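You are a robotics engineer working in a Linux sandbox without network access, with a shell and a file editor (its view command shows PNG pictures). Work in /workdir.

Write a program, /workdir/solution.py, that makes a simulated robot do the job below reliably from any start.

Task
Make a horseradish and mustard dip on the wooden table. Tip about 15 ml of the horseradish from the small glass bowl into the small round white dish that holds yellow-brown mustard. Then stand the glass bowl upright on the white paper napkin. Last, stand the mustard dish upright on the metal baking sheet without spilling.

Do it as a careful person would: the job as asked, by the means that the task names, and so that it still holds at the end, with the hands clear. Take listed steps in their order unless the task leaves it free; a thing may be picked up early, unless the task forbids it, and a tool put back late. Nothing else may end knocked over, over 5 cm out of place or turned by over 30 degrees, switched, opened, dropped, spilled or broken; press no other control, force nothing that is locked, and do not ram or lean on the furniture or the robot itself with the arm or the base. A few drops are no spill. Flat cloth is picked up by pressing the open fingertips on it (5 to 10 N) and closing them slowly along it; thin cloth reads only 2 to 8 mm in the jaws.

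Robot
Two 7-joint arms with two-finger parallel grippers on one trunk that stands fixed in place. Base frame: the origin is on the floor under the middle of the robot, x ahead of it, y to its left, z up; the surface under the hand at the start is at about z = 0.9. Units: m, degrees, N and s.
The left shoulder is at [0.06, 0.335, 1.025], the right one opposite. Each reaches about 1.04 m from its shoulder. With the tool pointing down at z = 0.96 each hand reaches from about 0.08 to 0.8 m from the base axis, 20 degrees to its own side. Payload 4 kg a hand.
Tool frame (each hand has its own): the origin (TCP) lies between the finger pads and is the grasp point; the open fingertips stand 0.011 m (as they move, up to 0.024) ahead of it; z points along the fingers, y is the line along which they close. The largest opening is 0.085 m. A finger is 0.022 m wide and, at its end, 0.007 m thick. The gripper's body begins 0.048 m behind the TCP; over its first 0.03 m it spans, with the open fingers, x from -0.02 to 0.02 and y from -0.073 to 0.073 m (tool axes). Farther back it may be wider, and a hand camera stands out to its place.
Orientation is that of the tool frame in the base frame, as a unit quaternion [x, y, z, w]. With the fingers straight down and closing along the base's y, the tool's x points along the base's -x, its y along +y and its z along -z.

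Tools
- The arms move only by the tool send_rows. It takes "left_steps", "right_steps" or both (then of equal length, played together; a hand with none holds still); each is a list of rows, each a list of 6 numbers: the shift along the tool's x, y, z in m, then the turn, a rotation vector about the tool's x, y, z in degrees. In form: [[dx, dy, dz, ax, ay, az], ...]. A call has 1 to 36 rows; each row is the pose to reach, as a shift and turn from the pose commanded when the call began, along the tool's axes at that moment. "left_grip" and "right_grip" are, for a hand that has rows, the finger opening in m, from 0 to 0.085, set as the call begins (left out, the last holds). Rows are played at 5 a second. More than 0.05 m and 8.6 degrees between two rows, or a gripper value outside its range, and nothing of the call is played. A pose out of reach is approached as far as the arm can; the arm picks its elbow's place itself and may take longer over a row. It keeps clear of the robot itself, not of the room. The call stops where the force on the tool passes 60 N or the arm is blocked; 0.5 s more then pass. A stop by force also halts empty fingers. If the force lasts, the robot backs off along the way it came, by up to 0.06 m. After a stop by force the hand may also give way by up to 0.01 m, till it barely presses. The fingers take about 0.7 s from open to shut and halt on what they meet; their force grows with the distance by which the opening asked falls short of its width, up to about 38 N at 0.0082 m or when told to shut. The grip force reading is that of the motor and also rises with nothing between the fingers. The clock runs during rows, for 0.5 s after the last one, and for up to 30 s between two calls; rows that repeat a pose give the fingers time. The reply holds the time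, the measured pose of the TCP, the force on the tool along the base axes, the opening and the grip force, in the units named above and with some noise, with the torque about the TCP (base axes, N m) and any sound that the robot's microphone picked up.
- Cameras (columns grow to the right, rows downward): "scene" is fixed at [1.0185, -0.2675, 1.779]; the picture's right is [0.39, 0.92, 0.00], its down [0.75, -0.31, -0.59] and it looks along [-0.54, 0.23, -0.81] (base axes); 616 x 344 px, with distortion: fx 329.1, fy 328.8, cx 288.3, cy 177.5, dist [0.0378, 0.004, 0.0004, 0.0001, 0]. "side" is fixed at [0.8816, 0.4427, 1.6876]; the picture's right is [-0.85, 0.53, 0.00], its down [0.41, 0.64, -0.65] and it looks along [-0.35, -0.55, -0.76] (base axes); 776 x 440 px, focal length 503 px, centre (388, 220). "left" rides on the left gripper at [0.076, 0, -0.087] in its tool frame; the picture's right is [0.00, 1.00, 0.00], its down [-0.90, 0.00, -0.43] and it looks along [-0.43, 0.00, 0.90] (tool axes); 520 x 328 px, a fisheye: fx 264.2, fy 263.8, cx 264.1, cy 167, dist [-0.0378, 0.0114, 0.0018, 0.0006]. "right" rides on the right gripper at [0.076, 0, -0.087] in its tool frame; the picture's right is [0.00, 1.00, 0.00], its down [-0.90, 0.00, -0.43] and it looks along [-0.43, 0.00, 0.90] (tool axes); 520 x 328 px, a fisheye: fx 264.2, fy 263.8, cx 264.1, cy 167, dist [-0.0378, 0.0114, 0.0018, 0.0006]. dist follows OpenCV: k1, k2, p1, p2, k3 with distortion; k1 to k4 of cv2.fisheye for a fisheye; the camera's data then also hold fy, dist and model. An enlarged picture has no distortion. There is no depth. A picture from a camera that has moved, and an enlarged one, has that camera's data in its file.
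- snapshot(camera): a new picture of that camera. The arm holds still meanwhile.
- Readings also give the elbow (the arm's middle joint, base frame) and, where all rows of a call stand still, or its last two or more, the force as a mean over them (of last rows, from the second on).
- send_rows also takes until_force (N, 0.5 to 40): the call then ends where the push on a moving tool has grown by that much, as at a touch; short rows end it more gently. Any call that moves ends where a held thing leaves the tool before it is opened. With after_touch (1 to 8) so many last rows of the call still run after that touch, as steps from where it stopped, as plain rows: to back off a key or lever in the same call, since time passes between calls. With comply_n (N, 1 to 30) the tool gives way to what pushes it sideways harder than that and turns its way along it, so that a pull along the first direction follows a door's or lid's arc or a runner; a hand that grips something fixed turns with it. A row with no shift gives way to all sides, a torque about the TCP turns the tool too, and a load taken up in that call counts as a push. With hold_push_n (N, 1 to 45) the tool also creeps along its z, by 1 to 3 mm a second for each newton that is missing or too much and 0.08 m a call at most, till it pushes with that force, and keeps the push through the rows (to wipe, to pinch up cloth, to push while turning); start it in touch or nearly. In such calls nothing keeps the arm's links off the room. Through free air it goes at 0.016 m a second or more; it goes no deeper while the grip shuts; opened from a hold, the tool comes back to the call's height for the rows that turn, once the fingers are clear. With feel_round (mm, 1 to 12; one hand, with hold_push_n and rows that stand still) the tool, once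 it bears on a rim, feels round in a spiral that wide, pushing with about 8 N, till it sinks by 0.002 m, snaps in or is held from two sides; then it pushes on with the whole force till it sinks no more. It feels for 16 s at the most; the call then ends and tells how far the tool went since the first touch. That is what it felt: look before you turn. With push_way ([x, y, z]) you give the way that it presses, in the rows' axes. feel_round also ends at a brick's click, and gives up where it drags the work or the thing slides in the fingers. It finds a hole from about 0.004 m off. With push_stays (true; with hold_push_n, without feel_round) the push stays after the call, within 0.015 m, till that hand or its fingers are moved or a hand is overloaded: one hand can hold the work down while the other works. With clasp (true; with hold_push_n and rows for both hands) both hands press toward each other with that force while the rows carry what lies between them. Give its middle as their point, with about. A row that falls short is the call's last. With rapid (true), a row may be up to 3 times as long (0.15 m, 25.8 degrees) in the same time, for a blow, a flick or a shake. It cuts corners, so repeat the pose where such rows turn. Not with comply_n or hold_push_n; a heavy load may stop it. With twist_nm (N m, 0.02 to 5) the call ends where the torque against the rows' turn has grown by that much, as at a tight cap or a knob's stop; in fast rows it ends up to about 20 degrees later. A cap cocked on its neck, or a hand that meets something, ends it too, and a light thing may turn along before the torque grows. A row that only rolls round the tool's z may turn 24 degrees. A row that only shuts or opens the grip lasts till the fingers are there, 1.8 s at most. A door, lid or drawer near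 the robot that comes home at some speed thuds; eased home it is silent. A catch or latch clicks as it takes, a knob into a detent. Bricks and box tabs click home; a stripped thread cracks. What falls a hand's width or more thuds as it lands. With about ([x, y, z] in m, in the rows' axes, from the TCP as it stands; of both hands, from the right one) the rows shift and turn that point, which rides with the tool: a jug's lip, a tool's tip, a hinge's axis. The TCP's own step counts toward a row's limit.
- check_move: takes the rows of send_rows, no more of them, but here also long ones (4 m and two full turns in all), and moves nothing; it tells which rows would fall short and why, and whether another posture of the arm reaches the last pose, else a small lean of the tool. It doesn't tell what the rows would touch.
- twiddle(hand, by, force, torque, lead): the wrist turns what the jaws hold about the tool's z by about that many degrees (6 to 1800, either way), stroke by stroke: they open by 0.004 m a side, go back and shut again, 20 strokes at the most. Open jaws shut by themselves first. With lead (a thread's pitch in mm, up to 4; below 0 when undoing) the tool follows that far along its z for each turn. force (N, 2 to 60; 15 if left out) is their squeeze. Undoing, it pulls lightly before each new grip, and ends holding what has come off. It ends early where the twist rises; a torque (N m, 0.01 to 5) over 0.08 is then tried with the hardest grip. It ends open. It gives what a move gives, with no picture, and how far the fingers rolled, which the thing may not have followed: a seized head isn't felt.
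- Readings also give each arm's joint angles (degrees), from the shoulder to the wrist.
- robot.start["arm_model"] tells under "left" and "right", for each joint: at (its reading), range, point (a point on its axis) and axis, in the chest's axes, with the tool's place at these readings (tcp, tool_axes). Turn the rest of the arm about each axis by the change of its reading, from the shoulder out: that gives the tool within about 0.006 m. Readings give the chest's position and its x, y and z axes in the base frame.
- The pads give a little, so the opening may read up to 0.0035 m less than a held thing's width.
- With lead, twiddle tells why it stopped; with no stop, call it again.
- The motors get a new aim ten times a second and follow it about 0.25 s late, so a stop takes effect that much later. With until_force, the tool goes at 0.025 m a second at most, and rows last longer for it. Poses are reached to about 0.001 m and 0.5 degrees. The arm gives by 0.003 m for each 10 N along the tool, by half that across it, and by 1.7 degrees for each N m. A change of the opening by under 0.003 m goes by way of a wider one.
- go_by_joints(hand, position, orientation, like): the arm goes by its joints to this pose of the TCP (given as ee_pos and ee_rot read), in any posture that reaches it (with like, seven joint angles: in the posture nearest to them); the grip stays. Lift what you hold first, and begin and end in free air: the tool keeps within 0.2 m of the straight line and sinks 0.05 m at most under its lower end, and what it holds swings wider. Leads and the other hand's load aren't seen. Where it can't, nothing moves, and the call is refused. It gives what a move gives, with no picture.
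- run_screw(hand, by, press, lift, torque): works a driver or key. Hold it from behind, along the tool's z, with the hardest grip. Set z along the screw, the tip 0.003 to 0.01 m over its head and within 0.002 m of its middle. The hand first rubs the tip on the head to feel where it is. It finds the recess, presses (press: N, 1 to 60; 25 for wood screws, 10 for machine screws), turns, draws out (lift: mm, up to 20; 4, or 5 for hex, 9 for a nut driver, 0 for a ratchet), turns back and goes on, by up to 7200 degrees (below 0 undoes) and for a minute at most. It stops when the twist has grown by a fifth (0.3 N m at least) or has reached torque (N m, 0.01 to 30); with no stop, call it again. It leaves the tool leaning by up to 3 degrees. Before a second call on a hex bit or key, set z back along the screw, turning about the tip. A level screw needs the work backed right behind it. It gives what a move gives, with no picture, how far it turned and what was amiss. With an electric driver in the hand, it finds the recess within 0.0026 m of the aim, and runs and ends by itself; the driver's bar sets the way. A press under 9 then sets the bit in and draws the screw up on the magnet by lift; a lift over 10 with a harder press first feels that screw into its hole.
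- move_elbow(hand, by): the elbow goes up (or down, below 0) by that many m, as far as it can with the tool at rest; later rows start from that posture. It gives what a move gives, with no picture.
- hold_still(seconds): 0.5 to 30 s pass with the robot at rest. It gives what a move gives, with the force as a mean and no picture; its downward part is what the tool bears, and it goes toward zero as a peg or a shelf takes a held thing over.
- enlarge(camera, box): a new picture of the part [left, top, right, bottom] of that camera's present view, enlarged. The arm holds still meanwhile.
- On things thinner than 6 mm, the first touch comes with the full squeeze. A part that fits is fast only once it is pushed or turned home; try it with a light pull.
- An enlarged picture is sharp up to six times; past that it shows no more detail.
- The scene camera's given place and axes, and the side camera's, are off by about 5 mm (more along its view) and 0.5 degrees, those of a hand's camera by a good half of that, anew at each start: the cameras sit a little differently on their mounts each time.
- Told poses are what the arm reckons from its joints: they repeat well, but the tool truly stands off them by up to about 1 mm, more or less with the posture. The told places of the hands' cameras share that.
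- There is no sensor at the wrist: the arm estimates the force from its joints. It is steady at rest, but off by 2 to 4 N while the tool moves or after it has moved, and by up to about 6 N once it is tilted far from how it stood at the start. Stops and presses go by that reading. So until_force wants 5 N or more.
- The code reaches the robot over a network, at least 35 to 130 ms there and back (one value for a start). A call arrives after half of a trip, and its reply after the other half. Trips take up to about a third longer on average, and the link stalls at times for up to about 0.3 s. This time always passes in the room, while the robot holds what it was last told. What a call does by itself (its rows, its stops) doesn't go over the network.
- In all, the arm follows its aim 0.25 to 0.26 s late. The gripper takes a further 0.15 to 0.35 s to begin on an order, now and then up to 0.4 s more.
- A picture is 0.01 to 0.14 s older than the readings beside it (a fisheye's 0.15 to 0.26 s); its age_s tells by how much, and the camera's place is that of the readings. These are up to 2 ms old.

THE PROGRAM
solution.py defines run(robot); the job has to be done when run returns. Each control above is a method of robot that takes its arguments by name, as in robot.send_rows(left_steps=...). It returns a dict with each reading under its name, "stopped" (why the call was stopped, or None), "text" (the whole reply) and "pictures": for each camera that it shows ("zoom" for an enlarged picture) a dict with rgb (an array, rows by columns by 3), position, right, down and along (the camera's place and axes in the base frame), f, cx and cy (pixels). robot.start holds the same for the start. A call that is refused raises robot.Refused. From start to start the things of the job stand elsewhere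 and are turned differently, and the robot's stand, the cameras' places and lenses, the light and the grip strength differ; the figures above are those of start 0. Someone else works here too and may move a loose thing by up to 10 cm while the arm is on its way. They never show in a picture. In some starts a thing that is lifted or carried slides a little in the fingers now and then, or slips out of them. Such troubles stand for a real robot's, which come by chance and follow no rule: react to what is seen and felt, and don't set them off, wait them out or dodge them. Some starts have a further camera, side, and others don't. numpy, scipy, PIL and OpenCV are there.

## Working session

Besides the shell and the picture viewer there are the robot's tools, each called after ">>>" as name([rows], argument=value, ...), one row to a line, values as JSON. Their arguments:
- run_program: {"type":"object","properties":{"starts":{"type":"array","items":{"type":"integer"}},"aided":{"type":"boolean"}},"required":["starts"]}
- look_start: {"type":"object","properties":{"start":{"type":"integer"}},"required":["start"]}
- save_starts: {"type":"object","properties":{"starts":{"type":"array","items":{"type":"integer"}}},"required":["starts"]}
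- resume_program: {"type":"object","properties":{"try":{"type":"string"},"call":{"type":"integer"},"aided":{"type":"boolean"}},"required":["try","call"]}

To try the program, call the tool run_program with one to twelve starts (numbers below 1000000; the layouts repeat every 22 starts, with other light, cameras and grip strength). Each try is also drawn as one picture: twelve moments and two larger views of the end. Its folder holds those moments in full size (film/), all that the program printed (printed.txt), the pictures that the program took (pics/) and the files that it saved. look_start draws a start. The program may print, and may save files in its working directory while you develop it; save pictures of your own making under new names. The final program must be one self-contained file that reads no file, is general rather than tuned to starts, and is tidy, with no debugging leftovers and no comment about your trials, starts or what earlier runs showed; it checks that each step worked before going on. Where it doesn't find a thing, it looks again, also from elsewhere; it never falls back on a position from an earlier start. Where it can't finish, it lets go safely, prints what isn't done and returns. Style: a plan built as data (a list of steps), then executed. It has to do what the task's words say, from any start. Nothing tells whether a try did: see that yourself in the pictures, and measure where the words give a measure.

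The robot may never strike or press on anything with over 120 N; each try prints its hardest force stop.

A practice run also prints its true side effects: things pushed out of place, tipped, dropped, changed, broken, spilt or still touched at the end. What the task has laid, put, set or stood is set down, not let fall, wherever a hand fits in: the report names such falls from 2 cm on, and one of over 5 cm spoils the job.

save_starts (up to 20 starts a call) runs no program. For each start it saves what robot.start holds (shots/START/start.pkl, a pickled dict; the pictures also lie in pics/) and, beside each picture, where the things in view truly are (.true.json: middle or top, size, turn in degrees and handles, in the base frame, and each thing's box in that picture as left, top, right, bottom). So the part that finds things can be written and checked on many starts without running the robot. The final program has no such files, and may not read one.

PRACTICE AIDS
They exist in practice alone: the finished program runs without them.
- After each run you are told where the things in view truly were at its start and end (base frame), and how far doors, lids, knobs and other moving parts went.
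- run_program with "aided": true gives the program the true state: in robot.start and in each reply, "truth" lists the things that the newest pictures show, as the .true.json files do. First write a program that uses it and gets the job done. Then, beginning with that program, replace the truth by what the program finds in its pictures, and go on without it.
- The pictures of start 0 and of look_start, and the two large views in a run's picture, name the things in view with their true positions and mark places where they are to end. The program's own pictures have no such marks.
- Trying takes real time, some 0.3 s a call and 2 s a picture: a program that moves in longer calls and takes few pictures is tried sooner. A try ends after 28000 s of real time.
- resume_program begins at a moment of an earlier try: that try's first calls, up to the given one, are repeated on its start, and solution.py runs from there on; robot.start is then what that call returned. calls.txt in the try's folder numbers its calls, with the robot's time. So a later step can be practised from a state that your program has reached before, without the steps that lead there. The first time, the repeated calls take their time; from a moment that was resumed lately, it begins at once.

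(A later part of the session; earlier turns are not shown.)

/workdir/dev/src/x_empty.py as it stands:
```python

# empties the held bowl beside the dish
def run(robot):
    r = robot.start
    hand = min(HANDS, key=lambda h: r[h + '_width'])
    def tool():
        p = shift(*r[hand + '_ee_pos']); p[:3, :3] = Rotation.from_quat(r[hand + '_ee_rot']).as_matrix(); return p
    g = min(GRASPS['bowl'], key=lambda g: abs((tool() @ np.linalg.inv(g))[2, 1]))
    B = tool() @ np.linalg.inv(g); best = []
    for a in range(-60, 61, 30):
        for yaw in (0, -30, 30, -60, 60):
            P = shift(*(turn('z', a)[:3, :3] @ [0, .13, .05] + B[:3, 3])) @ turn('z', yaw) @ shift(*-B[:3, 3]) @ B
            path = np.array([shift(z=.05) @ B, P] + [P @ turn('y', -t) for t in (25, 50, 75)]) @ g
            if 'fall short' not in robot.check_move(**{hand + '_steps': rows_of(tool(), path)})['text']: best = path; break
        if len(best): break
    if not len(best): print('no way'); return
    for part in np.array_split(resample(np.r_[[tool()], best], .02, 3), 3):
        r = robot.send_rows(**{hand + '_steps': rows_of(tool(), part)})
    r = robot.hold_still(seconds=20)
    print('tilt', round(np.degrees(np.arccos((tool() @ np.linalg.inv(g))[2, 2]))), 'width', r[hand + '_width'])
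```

>>> resume_program(try="033_start201", call=88)

```text
start 201: the program ran to its end; ended at 145 s after 5 calls; force stops 0; side effects: horseradish bowl tipped; spilled 20 ml or g; horseradish bowl is still touched; something was spilt; picture: runs/039_start201/film.png
truly, at the start (base frame, m): small glass bowl middle [0.719, 0.056, 0.923], turned -123.0 degrees; mustard dish middle [0.424, 0.131, 0.915], turned 169.0 degrees; paper napkin middle [0.658, 0.268, 0.901], its own corners [[0.569, 0.3, 0.9], [0.65, 0.174, 0.9], [0.65, 0.174, 0.901], [0.569, 0.3, 0.901]], 54% lying open; baking sheet top [0.555, -0.318, 0.904], turned 1.0 degrees; baking sheet middle [0.555, -0.318, 0.909], turned 1.0 degrees; spoon middle [0.667, -0.269, 0.952], turned -88.0 degrees; teaspoon middle [0.562, -0.353, 0.911], turned -89.0 degrees
truly, at the end (base frame, m): small glass bowl middle [0.515, 0.162, 1.05], turned 13.0 degrees; mustard dish middle [0.424, 0.131, 0.915], turned 169.0 degrees; paper napkin middle [0.658, 0.268, 0.901], its own corners [[0.569, 0.3, 0.9], [0.65, 0.174, 0.9], [0.65, 0.174, 0.901], [0.569, 0.3, 0.901]], 54% lying open; baking sheet top [0.556, -0.318, 0.904], turned 1.0 degrees; teaspoon middle [0.562, -0.353, 0.911], turned -89.0 degrees; baking sheet middle [0.556, -0.318, 0.909], turned 1.0 degrees; rectangular dish middle [0.723, 0.552, 0.934], turned -90.0 degrees; spoon middle [0.671, -0.267, 0.955], turned -88.0 degrees
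tilt 135 width 0.0055
```

>>> resume_program(try="033_start202", call=90)

```text
start 202: the program ran to its end; ended at 145 s after 6 calls; force stops 0; side effects: horseradish bowl tipped; spilled 27 ml or g; horseradish bowl is still touched; something was spilt; picture: runs/040_start202/film.png
truly, at the start (base frame, m): small glass bowl middle [0.373, 0.072, 0.923], turned 94.0 degrees; mustard dish middle [0.715, 0.097, 0.915], turned -17.0 degrees; paper napkin middle [0.658, 0.268, 0.901], its own corners [[0.569, 0.3, 0.9], [0.65, 0.174, 0.9], [0.65, 0.174, 0.901], [0.569, 0.3, 0.901]], 54% lying open; baking sheet top [0.555, -0.163, 0.904], turned 1.0 degrees; baking sheet middle [0.555, -0.163, 0.909], turned 1.0 degrees; teaspoon middle [0.562, -0.198, 0.911], turned -89.0 degrees; spoon middle [0.667, -0.114, 0.952], turned -88.0 degrees
truly, at the end (base frame, m): small glass bowl middle [0.862, 0.178, 1.062], turned 155.0 degrees; mustard dish middle [0.715, 0.097, 0.915], turned -17.0 degrees; paper napkin middle [0.658, 0.268, 0.901], its own corners [[0.569, 0.3, 0.9], [0.65, 0.174, 0.9], [0.65, 0.174, 0.901], [0.569, 0.3, 0.901]], 54% lying open; baking sheet top [0.556, -0.163, 0.904], turned 1.0 degrees; zucchini stick middle [1.069, 0.36, 0.919], turned -110.0 degrees; mayonnaise ramekin middle [0.965, -0.052, 0.928], turned -90.0 degrees; zucchini stick middle [1.084, 0.403, 0.921], turned -106.0 degrees; rectangular dish middle [0.723, 0.552, 0.934], turned -90.0 degrees; zucchini stick middle [1.159, 0.298, 0.919], turned -116.0 degrees; spoon middle [0.671, -0.112, 0.955], turned -88.0 degrees; zucchini stick middle [1.109, 0.443, 0.921], turned -105.0 degrees; zucchini stick middle [1.175, 0.328, 0.918], turned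 -117.0 degrees; zucchini stick middle [1.121, 0.475, 0.918], turned -105.0 degrees; glass pie dish middle [0.93, 0.612, 0.922], turned -90.0 degrees
tilt 147 width 0.0056
```

>>> resume_program(try="033_start204", call=82)

```text
start 204: the program ran to its end; ended at 137 s after 5 calls; force stops 0; side effects: horseradish bowl tipped; spilled 21 ml or g; horseradish bowl is still touched; something was spilt; picture: runs/041_start204/film.png
truly, at the start (base frame, m): small glass bowl middle [0.336, -0.013, 0.923], turned -50.0 degrees; mustard dish middle [0.442, 0.181, 0.915], turned 115.0 degrees; paper napkin middle [0.608, 0.218, 0.901], its own corners [[0.519, 0.25, 0.9], [0.6, 0.124, 0.9], [0.6, 0.124, 0.901], [0.519, 0.25, 0.901]], 54% lying open; baking sheet top [0.505, -0.292, 0.904], turned 1.0 degrees; baking sheet middle [0.505, -0.292, 0.909], turned 1.0 degrees; spoon middle [0.617, -0.244, 0.951], turned -88.0 degrees; teaspoon middle [0.512, -0.327, 0.911], turned -89.0 degrees
truly, at the end (base frame, m): small glass bowl middle [0.571, 0.272, 1.057], turned -32.0 degrees; mustard dish middle [0.442, 0.181, 0.915], turned 115.0 degrees; paper napkin middle [0.608, 0.218, 0.901], its own corners [[0.519, 0.25, 0.9], [0.6, 0.124, 0.9], [0.6, 0.124, 0.901], [0.519, 0.25, 0.901]], 54% lying open; baking sheet top [0.506, -0.292, 0.904], turned 1.0 degrees; rectangular dish middle [0.673, 0.502, 0.934], turned -90.0 degrees; teaspoon middle [0.512, -0.327, 0.911], turned -89.0 degrees; baking sheet middle [0.506, -0.292, 0.909], turned 1.0 degrees; spoon middle [0.621, -0.241, 0.955], turned -88.0 degrees; fork middle [0.64, 0.645, 0.911], turned -4.0 degrees
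tilt 147 width 0.0059
```

>>> resume_program(try="033_start206", call=88)

```text
start 206: the program ran to its end; ended at 170 s after 5 calls; force stops 0; side effects: horseradish bowl tipped; spilled 32 ml or g; horseradish bowl is still touched; mustard dish is still touched; something was spilt; picture: runs/042_start206/film.png
truly, at the start (base frame, m): small glass bowl middle [0.462, -0.074, 0.923], turned -96.0 degrees; mustard dish middle [0.659, 0.063, 0.915], turned -29.0 degrees; paper napkin middle [0.708, 0.218, 0.901], its own corners [[0.619, 0.25, 0.9], [0.7, 0.124, 0.9], [0.7, 0.124, 0.901], [0.619, 0.25, 0.901]], 54% lying open; baking sheet top [0.605, -0.276, 0.904], turned 1.0 degrees; baking sheet middle [0.605, -0.276, 0.909], turned 1.0 degrees
truly, at the end (base frame, m): small glass bowl middle [0.795, 0.151, 1.051], turned 63.0 degrees; mustard dish middle [0.662, 0.07, 0.929], turned -23.0 degrees; paper napkin middle [0.708, 0.218, 0.901], its own corners [[0.619, 0.25, 0.9], [0.7, 0.124, 0.9], [0.7, 0.124, 0.901], [0.619, 0.25, 0.901]], 54% lying open; baking sheet top [0.606, -0.276, 0.904], turned 1.0 degrees; mayonnaise ramekin middle [1.015, -0.165, 0.928], turned -90.0 degrees; spoon middle [0.721, -0.225, 0.955], turned -88.0 degrees; zucchini stick middle [1.119, 0.31, 0.919], turned -110.0 degrees; teaspoon middle [0.612, -0.311, 0.911], turned -89.0 degrees; rectangular dish middle [0.773, 0.502, 0.934], turned -90.0 degrees; baking sheet middle [0.606, -0.276, 0.909], turned 1.0 degrees; zucchini stick middle [1.134, 0.353, 0.921], turned -106.0 degrees
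tilt 146 width 0.0061
```

>>> resume_program(try="033_start207", call=68)

```text
start 207: the program ran to its end; ended at 136 s after 9 calls; force stops 0; side effects: horseradish bowl tipped; spilled 27 ml or g; horseradish bowl is still touched; mustard dish is still touched; something was spilt; picture: runs/043_start207/film.png
truly, at the start (base frame, m): small glass bowl middle [0.533, 0.273, 0.923], turned 81.0 degrees; mustard dish middle [0.629, 0.053, 0.915], turned 11.0 degrees; paper napkin middle [0.708, 0.218, 0.901], its own corners [[0.619, 0.25, 0.9], [0.7, 0.124, 0.9], [0.7, 0.124, 0.901], [0.619, 0.25, 0.901]], 54% lying open; baking sheet top [0.52, -0.177, 0.904], turned 1.0 degrees; baking sheet middle [0.52, -0.177, 0.909], turned 1.0 degrees; teaspoon middle [0.526, -0.212, 0.911], turned -89.0 degrees; spoon middle [0.628, -0.127, 0.953], turned -88.0 degrees
truly, at the end (base frame, m): small glass bowl middle [0.765, 0.115, 1.058], turned 46.0 degrees; mustard dish middle [0.627, 0.054, 0.92], turned 9.0 degrees; paper napkin middle [0.708, 0.218, 0.901], its own corners [[0.619, 0.25, 0.9], [0.7, 0.124, 0.9], [0.7, 0.124, 0.901], [0.619, 0.25, 0.901]], 54% lying open; baking sheet top [0.52, -0.177, 0.904], turned 1.0 degrees; spoon middle [0.632, -0.126, 0.955], turned -88.0 degrees; mayonnaise ramekin middle [0.931, -0.067, 0.928], turned -90.0 degrees; rectangular dish middle [0.773, 0.502, 0.934], turned -90.0 degrees; baking sheet middle [0.52, -0.177, 0.909], turned 1.0 degrees; tongs middle [0.455, 0.855, 0.915], turned -90.0 degrees; teaspoon middle [0.526, -0.212, 0.911], turned -89.0 degrees
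tilt 147 width 0.0065
```

>>> resume_program(try="033_start208", call=84)

```text
start 208: the program ran to its end; ended at 147 s after 5 calls; force stops 0; side effects: horseradish bowl tipped; spilled 32 ml or g; horseradish bowl is still touched; something was spilt; picture: runs/044_start208/film.png
truly, at the start (base frame, m): small glass bowl middle [0.528, 0.147, 0.923], turned -134.0 degrees; mustard dish middle [0.403, 0.072, 0.915], turned 173.0 degrees; paper napkin middle [0.708, 0.218, 0.901], its own corners [[0.619, 0.25, 0.9], [0.7, 0.124, 0.9], [0.7, 0.124, 0.901], [0.619, 0.25, 0.901]], 54% lying open; baking sheet top [0.531, -0.178, 0.904], turned 1.0 degrees; baking sheet middle [0.531, -0.178, 0.909], turned 1.0 degrees; teaspoon middle [0.537, -0.213, 0.911], turned -89.0 degrees; spoon middle [0.638, -0.129, 0.953], turned -88.0 degrees
truly, at the end (base frame, m): small glass bowl middle [0.509, 0.104, 1.056], turned 97.0 degrees; mustard dish middle [0.403, 0.072, 0.915], turned 173.0 degrees; paper napkin middle [0.708, 0.218, 0.901], its own corners [[0.619, 0.25, 0.9], [0.7, 0.124, 0.9], [0.7, 0.124, 0.901], [0.619, 0.25, 0.901]], 54% lying open; baking sheet top [0.532, -0.177, 0.904], turned 1.0 degrees; spoon middle [0.649, -0.126, 0.955], turned -88.0 degrees; baking sheet middle [0.532, -0.177, 0.909], turned 1.0 degrees; teaspoon middle [0.539, -0.212, 0.911], turned -89.0 degrees; rectangular dish middle [0.773, 0.502, 0.934], turned -90.0 degrees
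tilt 147 width 0.0065
```

>>> resume_program(try="033_start209", call=88)

```text
start 209: the program ran to its end; ended at 150 s after 5 calls; force stops 0; side effects: horseradish bowl tipped; spilled 28 ml or g; horseradish bowl is still touched; something was spilt; picture: runs/045_start209/film.png
truly, at the start (base frame, m): small glass bowl middle [0.524, 0.427, 0.923], turned -147.0 degrees; mustard dish middle [0.552, 0.27, 0.915], turned 106.0 degrees; paper napkin middle [0.708, 0.218, 0.901], its own corners [[0.619, 0.25, 0.9], [0.7, 0.124, 0.9], [0.7, 0.124, 0.901], [0.619, 0.25, 0.901]], 54% lying open; baking sheet top [0.54, -0.178, 0.904], turned 1.0 degrees; baking sheet middle [0.54, -0.178, 0.909], turned 1.0 degrees; spoon middle [0.648, -0.131, 0.949], turned -88.0 degrees; teaspoon middle [0.547, -0.213, 0.911], turned -89.0 degrees; rectangular dish middle [0.773, 0.502, 0.934], turned -90.0 degrees
truly, at the end (base frame, m): small glass bowl middle [0.67, 0.362, 1.052], turned 164.0 degrees; mustard dish middle [0.552, 0.27, 0.915], turned 106.0 degrees; paper napkin middle [0.708, 0.218, 0.901], its own corners [[0.619, 0.25, 0.9], [0.7, 0.124, 0.9], [0.7, 0.124, 0.901], [0.619, 0.25, 0.901]], 54% lying open; baking sheet top [0.542, -0.177, 0.904], turned 1.0 degrees; rectangular dish middle [0.773, 0.502, 0.934], turned -90.0 degrees; fork middle [0.74, 0.645, 0.911], turned -4.0 degrees; glass pie dish middle [0.98, 0.562, 0.922], turned -90.0 degrees; small ramekin middle [0.695, 0.725, 0.923], turned -90.0 degrees; teaspoon middle [0.549, -0.212, 0.911], turned -89.0 degrees; zucchini stick middle [1.119, 0.31, 0.919], turned -110.0 degrees
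tilt 147 width 0.0061
```

>>> resume_program(try="033_start210", call=65)

```text
start 210: the program ran to its end; ended at 137 s after 20 calls; force stops 0; side effects: horseradish bowl tipped; spilled 24 ml or g; horseradish bowl is still touched; something was spilt; picture: runs/046_start210/film.png
truly, at the start (base frame, m): small glass bowl middle [0.577, -0.1, 0.923], turned 168.0 degrees; mustard dish middle [0.764, -0.013, 0.915], turned 172.0 degrees; paper napkin middle [0.708, 0.168, 0.901], its own corners [[0.619, 0.2, 0.9], [0.7, 0.074, 0.9], [0.7, 0.074, 0.901], [0.619, 0.2, 0.901]], 54% lying open; baking sheet top [0.605, -0.332, 0.904], turned 1.0 degrees; baking sheet middle [0.605, -0.332, 0.909], turned 1.0 degrees; teaspoon middle [0.612, -0.367, 0.911], turned -89.0 degrees; spoon middle [0.717, -0.283, 0.953], turned -88.0 degrees
truly, at the end (base frame, m): small glass bowl middle [0.725, 0.118, 1.058], turned -49.0 degrees; mustard dish middle [0.764, -0.013, 0.915], turned 172.0 degrees; paper napkin middle [0.708, 0.168, 0.901], its own corners [[0.619, 0.2, 0.9], [0.7, 0.074, 0.9], [0.7, 0.074, 0.901], [0.619, 0.2, 0.901]], 54% lying open; baking sheet top [0.606, -0.332, 0.904], turned 1.0 degrees; rectangular dish middle [0.773, 0.452, 0.934], turned -90.0 degrees; tongs middle [0.455, 0.805, 0.915], turned -90.0 degrees; whisk middle [0.53, 0.8, 0.927], turned -90.0 degrees; spoon middle [0.721, -0.281, 0.955], turned -88.0 degrees; small ramekin middle [0.695, 0.675, 0.923], turned -90.0 degrees
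tilt 147 width 0.0062
```

>>> resume_program(try="033_start208", call=20)

```text
start 208: the program ran to its end; ended at 96 s after 5 calls; force stops 0; side effects: horseradish bowl tipped; spilled 44 ml or g; horseradish bowl is still touched; something was spilt; picture: runs/047_start208/film.png
truly, at the start (base frame, m): small glass bowl middle [0.528, 0.147, 0.923], turned -134.0 degrees; mustard dish middle [0.403, 0.072, 0.915], turned 173.0 degrees; paper napkin middle [0.708, 0.218, 0.901], its own corners [[0.619, 0.25, 0.9], [0.7, 0.124, 0.9], [0.7, 0.124, 0.901], [0.619, 0.25, 0.901]], 54% lying open; baking sheet top [0.531, -0.178, 0.904], turned 1.0 degrees; baking sheet middle [0.531, -0.178, 0.909], turned 1.0 degrees; teaspoon middle [0.537, -0.213, 0.911], turned -89.0 degrees; spoon middle [0.638, -0.129, 0.953], turned -88.0 degrees
truly, at the end (base frame, m): small glass bowl middle [0.507, 0.102, 1.055], turned 97.0 degrees; mustard dish middle [0.403, 0.072, 0.915], turned 173.0 degrees; paper napkin middle [0.708, 0.218, 0.901], its own corners [[0.619, 0.25, 0.9], [0.7, 0.124, 0.9], [0.7, 0.124, 0.901], [0.619, 0.25, 0.901]], 54% lying open; baking sheet top [0.532, -0.177, 0.904], turned 1.0 degrees; spoon middle [0.649, -0.126, 0.955], turned -88.0 degrees; baking sheet middle [0.532, -0.177, 0.909], turned 1.0 degrees; teaspoon middle [0.539, -0.212, 0.911], turned -89.0 degrees
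tilt 146 width 0.0065
```

>>> resume_program(try="033_start200", call=20)

```text
start 200: the program ran to its end; ended at 93 s after 5 calls; force stops 0; side effects: horseradish bowl tipped; spilled 42 ml or g; horseradish bowl is still touched; something was spilt; picture: runs/048_start200/film.png
truly, at the start (base frame, m): small glass bowl middle [0.383, 0.275, 0.923], turned -148.0 degrees; mustard dish middle [0.374, -0.083, 0.915], turned -77.0 degrees; paper napkin middle [0.658, 0.168, 0.901], its own corners [[0.569, 0.2, 0.9], [0.65, 0.074, 0.9], [0.65, 0.074, 0.901], [0.569, 0.2, 0.901]], 54% lying open; baking sheet top [0.555, -0.279, 0.904], turned 1.0 degrees; baking sheet middle [0.555, -0.279, 0.909], turned 1.0 degrees; teaspoon middle [0.562, -0.314, 0.911], turned -89.0 degrees; spoon middle [0.667, -0.229, 0.953], turned -88.0 degrees
truly, at the end (base frame, m): small glass bowl middle [0.503, -0.049, 1.056], turned -151.0 degrees; mustard dish middle [0.374, -0.083, 0.915], turned -77.0 degrees; paper napkin middle [0.658, 0.168, 0.901], its own corners [[0.569, 0.2, 0.9], [0.65, 0.074, 0.9], [0.65, 0.074, 0.901], [0.569, 0.2, 0.901]], 54% lying open; baking sheet top [0.556, -0.279, 0.904], turned 1.0 degrees; spoon middle [0.671, -0.228, 0.955], turned -88.0 degrees; baking sheet middle [0.556, -0.279, 0.909], turned 1.0 degrees; teaspoon middle [0.562, -0.314, 0.911], turned -89.0 degrees; tongs middle [0.405, 0.805, 0.915], turned -90.0 degrees; whisk middle [0.48, 0.8, 0.927], turned -90.0 degrees; small ramekin middle [0.645, 0.675, 0.923], turned -90.0 degrees; lid middle [0.675, 0.78, 1.021], turned -80.0 degrees; fork middle [0.69, 0.595, 0.911], turned -4.0 degrees; rectangular dish middle [0.722, 0.453, 0.934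], turned -90.0 degrees
tilt 147 width 0.006
```

>>> resume_program(try="028_start4", call=68)

```text
start 4: the program ran to its end; ended at 124 s after 5 calls; force stops 0; side effects: horseradish bowl tipped; spilled 43 ml or g; horseradish bowl is still touched; something was spilt; picture: runs/049_start4/film.png
truly, at the start (base frame, m): small glass bowl middle [0.373, 0.072, 0.923], turned 94.0 degrees; mustard dish middle [0.715, 0.097, 0.915], turned -17.0 degrees; paper napkin middle [0.658, 0.268, 0.901], its own corners [[0.569, 0.3, 0.9], [0.65, 0.174, 0.9], [0.65, 0.174, 0.901], [0.569, 0.3, 0.901]], 54% lying open; baking sheet top [0.555, -0.163, 0.904], turned 1.0 degrees; teaspoon middle [0.562, -0.198, 0.911], turned -89.0 degrees; baking sheet middle [0.555, -0.163, 0.909], turned 1.0 degrees; spoon middle [0.667, -0.114, 0.951], turned -88.0 degrees
truly, at the end (base frame, m): small glass bowl middle [0.714, 0.189, 1.058], turned -175.0 degrees; mustard dish middle [0.715, 0.097, 0.915], turned -17.0 degrees; paper napkin middle [0.658, 0.268, 0.901], its own corners [[0.569, 0.3, 0.9], [0.65, 0.174, 0.9], [0.65, 0.174, 0.901], [0.569, 0.3, 0.901]], 54% lying open; baking sheet top [0.556, -0.163, 0.904], turned 1.0 degrees; spoon middle [0.671, -0.112, 0.955], turned -88.0 degrees; rectangular dish middle [0.723, 0.552, 0.934], turned -90.0 degrees; baking sheet middle [0.556, -0.163, 0.909], turned 1.0 degrees; mayonnaise ramekin middle [0.965, -0.052, 0.928], turned -90.0 degrees; teaspoon middle [0.562, -0.198, 0.911], turned -89.0 degrees
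tilt 147 width 0.0059
```

```bash
cd /workdir; for s in 206 210; do sed -n 16,48p runs/033_start$s/calls.txt | tr '\n' ';'; echo; done
```

```text
16 51.4 s check_move;17 55.8 s send_rows;18 55.8 s snapshot;19 57.6 s send_rows;20 59.4 s send_rows;21 61.8 s send_rows;22 64.5 s send_rows;23 65.6 s send_rows;24 67.4 s send_rows;25 68.7 s send_rows;26 83.0 s send_rows;27 86.4 s go_by_joints;28 88.4 s send_rows;29 88.4 s snapshot;30 90.2 s send_rows;31 90.3 s snapshot;32 91.7 s send_rows;33 94.0 s send_rows;34 95.4 s send_rows;35 95.4 s snapshot;36 97.6 s send_rows;37 97.7 s snapshot;38 98.3 s check_move;39 100.4 s send_rows;40 100.5 s snapshot;41 105.3 s send_rows;42 105.4 s snapshot;43 107.5 s send_rows;44 107.5 s snapshot;45 109.6 s send_rows;46 109.6 s snapshot;47 111.5 s send_rows;48 111.5 s snapshot;
16 54.7 s check_move;17 54.9 s check_move;18 55.0 s check_move;19 58.8 s send_rows;20 58.9 s snapshot;21 63.6 s send_rows;22 68.4 s send_rows;23 68.5 s snapshot;24 70.6 s send_rows;25 70.7 s snapshot;26 73.0 s send_rows;27 73.2 s snapshot;28 75.1 s send_rows;29 75.2 s snapshot;30 76.7 s send_rows;31 76.9 s snapshot;32 78.2 s send_rows;33 78.4 s snapshot;34 79.9 s send_rows;35 80.0 s snapshot;36 81.3 s send_rows;37 81.5 s snapshot;38 82.8 s send_rows;39 83.0 s snapshot;40 84.3 s send_rows;41 84.4 s snapshot;42 85.7 s send_rows;43 85.8 s snapshot;44 87.2 s send_rows;45 87.3 s snapshot;46 88.6 s send_rows;47 88.7 s snapshot;48 90.0 s send_rows;
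```

>>> resume_program(try="033_start201", call=20)

```text
start 201: the program ran to its end; ended at 96 s after 5 calls; force stops 0; side effects: horseradish bowl tipped; spilled 40 ml or g; egg dish was pushed out of place; horseradish bowl is still touched; egg dish is still touched; something was spilt; picture: runs/050_start201/film.png
truly, at the start (base frame, m): small glass bowl middle [0.719, 0.056, 0.923], turned -123.0 degrees; mustard dish middle [0.424, 0.131, 0.915], turned 169.0 degrees; paper napkin middle [0.658, 0.268, 0.901], its own corners [[0.569, 0.3, 0.9], [0.65, 0.174, 0.9], [0.65, 0.174, 0.901], [0.569, 0.3, 0.901]], 54% lying open; baking sheet top [0.555, -0.318, 0.904], turned 1.0 degrees; baking sheet middle [0.555, -0.318, 0.909], turned 1.0 degrees; spoon middle [0.667, -0.269, 0.952], turned -88.0 degrees; teaspoon middle [0.562, -0.353, 0.911], turned -89.0 degrees
truly, at the end (base frame, m): small glass bowl middle [0.514, 0.159, 1.071], turned 16.0 degrees; mustard dish middle [0.424, 0.131, 0.915], turned 169.0 degrees; paper napkin middle [0.658, 0.268, 0.901], its own corners [[0.569, 0.3, 0.9], [0.65, 0.174, 0.9], [0.65, 0.174, 0.901], [0.569, 0.3, 0.901]], 54% lying open; baking sheet top [0.556, -0.318, 0.904], turned 1.0 degrees; teaspoon middle [0.562, -0.353, 0.911], turned -89.0 degrees; baking sheet middle [0.556, -0.318, 0.909], turned 1.0 degrees; rectangular dish middle [0.721, 0.526, 0.95], turned -92.0 degrees; spoon middle [0.671, -0.267, 0.955], turned -88.0 degrees
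tilt 141 width 0.0055
```

>>> resume_program(try="033_start204", call=20)

```text
start 204: the program ran to its end; ended at 91 s after 5 calls; force stops 0; side effects: horseradish bowl tipped; spilled 36 ml or g; horseradish bowl is still touched; something was spilt; picture: runs/051_start204/film.png
truly, at the start (base frame, m): small glass bowl middle [0.336, -0.013, 0.923], turned -50.0 degrees; mustard dish middle [0.442, 0.181, 0.915], turned 115.0 degrees; paper napkin middle [0.608, 0.218, 0.901], its own corners [[0.519, 0.25, 0.9], [0.6, 0.124, 0.9], [0.6, 0.124, 0.901], [0.519, 0.25, 0.901]], 54% lying open; baking sheet top [0.505, -0.292, 0.904], turned 1.0 degrees; baking sheet middle [0.505, -0.292, 0.909], turned 1.0 degrees; spoon middle [0.617, -0.244, 0.951], turned -88.0 degrees; teaspoon middle [0.512, -0.327, 0.911], turned -89.0 degrees
truly, at the end (base frame, m): small glass bowl middle [0.569, 0.27, 1.057], turned -32.0 degrees; mustard dish middle [0.442, 0.181, 0.915], turned 115.0 degrees; paper napkin middle [0.608, 0.218, 0.901], its own corners [[0.519, 0.25, 0.9], [0.6, 0.124, 0.9], [0.6, 0.124, 0.901], [0.519, 0.25, 0.901]], 54% lying open; baking sheet top [0.506, -0.292, 0.904], turned 1.0 degrees; rectangular dish middle [0.673, 0.502, 0.934], turned -90.0 degrees; teaspoon middle [0.512, -0.327, 0.911], turned -89.0 degrees; baking sheet middle [0.506, -0.292, 0.909], turned 1.0 degrees; spoon middle [0.621, -0.241, 0.955], turned -88.0 degrees
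tilt 147 width 0.0059
```

>>> resume_program(try="033_start207", call=20)

```text
start 207: the program ran to its end; ended at 96 s after 9 calls; force stops 0; side effects: horseradish bowl tipped; spilled 44 ml or g; horseradish bowl is still touched; mustard dish is still touched; something was spilt; picture: runs/052_start207/film.png
truly, at the start (base frame, m): small glass bowl middle [0.533, 0.273, 0.923], turned 81.0 degrees; mustard dish middle [0.629, 0.053, 0.915], turned 11.0 degrees; paper napkin middle [0.708, 0.218, 0.901], its own corners [[0.619, 0.25, 0.9], [0.7, 0.124, 0.9], [0.7, 0.124, 0.901], [0.619, 0.25, 0.901]], 54% lying open; baking sheet top [0.52, -0.177, 0.904], turned 1.0 degrees; baking sheet middle [0.52, -0.177, 0.909], turned 1.0 degrees; teaspoon middle [0.526, -0.212, 0.911], turned -89.0 degrees; spoon middle [0.628, -0.127, 0.953], turned -88.0 degrees
truly, at the end (base frame, m): small glass bowl middle [0.754, 0.114, 1.056], turned 47.0 degrees; mustard dish middle [0.634, 0.05, 0.922], turned 11.0 degrees; paper napkin middle [0.708, 0.218, 0.901], its own corners [[0.619, 0.25, 0.9], [0.7, 0.124, 0.9], [0.7, 0.124, 0.901], [0.619, 0.25, 0.901]], 54% lying open; baking sheet top [0.52, -0.177, 0.904], turned 1.0 degrees; spoon middle [0.632, -0.126, 0.955], turned -88.0 degrees; mayonnaise ramekin middle [0.931, -0.067, 0.928], turned -90.0 degrees; rectangular dish middle [0.773, 0.502, 0.934], turned -90.0 degrees; baking sheet middle [0.52, -0.177, 0.909], turned 1.0 degrees; tongs middle [0.455, 0.855, 0.915], turned -90.0 degrees; teaspoon middle [0.526, -0.212, 0.911], turned -89.0 degrees
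tilt 146 width 0.0065
```

>>> resume_program(try="033_start209", call=20)

```text
start 209: the program ran to its end; ended at 101 s after 5 calls; force stops 0; side effects: horseradish bowl tipped; spilled 44 ml or g; horseradish bowl is still touched; something was spilt; picture: runs/053_start209/film.png
truly, at the start (base frame, m): small glass bowl middle [0.524, 0.427, 0.923], turned -147.0 degrees; mustard dish middle [0.552, 0.27, 0.915], turned 106.0 degrees; paper napkin middle [0.708, 0.218, 0.901], its own corners [[0.619, 0.25, 0.9], [0.7, 0.124, 0.9], [0.7, 0.124, 0.901], [0.619, 0.25, 0.901]], 54% lying open; baking sheet top [0.54, -0.178, 0.904], turned 1.0 degrees; baking sheet middle [0.54, -0.178, 0.909], turned 1.0 degrees; spoon middle [0.648, -0.131, 0.949], turned -88.0 degrees; teaspoon middle [0.547, -0.213, 0.911], turned -89.0 degrees; rectangular dish middle [0.773, 0.502, 0.934], turned -90.0 degrees
truly, at the end (base frame, m): small glass bowl middle [0.669, 0.363, 1.056], turned 164.0 degrees; mustard dish middle [0.552, 0.27, 0.915], turned 106.0 degrees; paper napkin middle [0.708, 0.218, 0.901], its own corners [[0.619, 0.25, 0.9], [0.7, 0.124, 0.9], [0.7, 0.124, 0.901], [0.619, 0.25, 0.901]], 54% lying open; baking sheet top [0.542, -0.177, 0.904], turned 1.0 degrees; rectangular dish middle [0.773, 0.502, 0.934], turned -90.0 degrees; fork middle [0.74, 0.645, 0.911], turned -4.0 degrees; glass pie dish middle [0.98, 0.562, 0.922], turned -90.0 degrees; small ramekin middle [0.695, 0.725, 0.923], turned -90.0 degrees; teaspoon middle [0.549, -0.212, 0.911], turned -89.0 degrees; zucchini stick middle [1.119, 0.31, 0.919], turned -110.0 degrees
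tilt 147 width 0.0061
```

```bash
cd /workdir; cat dev/mk.sh; ls dev dev/src; ls runs | tail -30; wc -l solution.py dev/clean_033.py; cat dev/x_empty.py
```

```text
#!/bin/bash
cd /workdir/dev/src; cat a_head.py b_vision.py c_plan.py d_job.py $@ > /workdir/solution.py; python -m py_compile /workdir/solution.py && echo built
dev:
clean_033.py
cm.py
col.py
common.py
dp.py
dv.py
fin.py
fin2.py
g1.py
g2.py
gl.py
gt.py
kin.py
lay.py
lg.py
lib0.py
lib1.py
lib2.py
libx.py
lv.py
mk.sh
mkc.py
mkres.py
on.py
pv.py
rv.py
rv2.py
s1.py
sheet.py
src
src_020
src_029
src_032
t1.py
t10.py
t2.py
t3.py
t4.py
t5.py
t6.py
t7.py
t8.py
t9.py
th.py
th2.py
th3.py
th4.py
th5.py
tj.py
tl.py
tl2.py
tl3.py
tl4.py
tl5.py
tl6.py
tl7.py
tl8.py
tl9.py
tp.py
tp2.py
tp3.py
tv.py
tv2.py

dev/src:
a_head.py
b_vision.py
c_plan.py
d_job.py
x_d1.py
x_dev.py
x_drip.py
x_drop.py
x_empty.py
x_gbj.py
x_lift.py
x_move.py
x_slow.py
x_table.py
033_start201
033_start202
033_start203
033_start204
033_start205
033_start206
033_start207
033_start208
033_start209
033_start210
034_start205
035_start205
036_start203
037_start203
038_start200
039_start201
040_start202
041_start204
042_start206
043_start207
044_start208
045_start209
046_start210
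047_start208
048_start200
049_start4
050_start201
051_start204
052_start207
053_start209
  1178 solution.py
  1158 dev/clean_033.py
  2336 totalcat: dev/x_empty.py: No such file or directory
```

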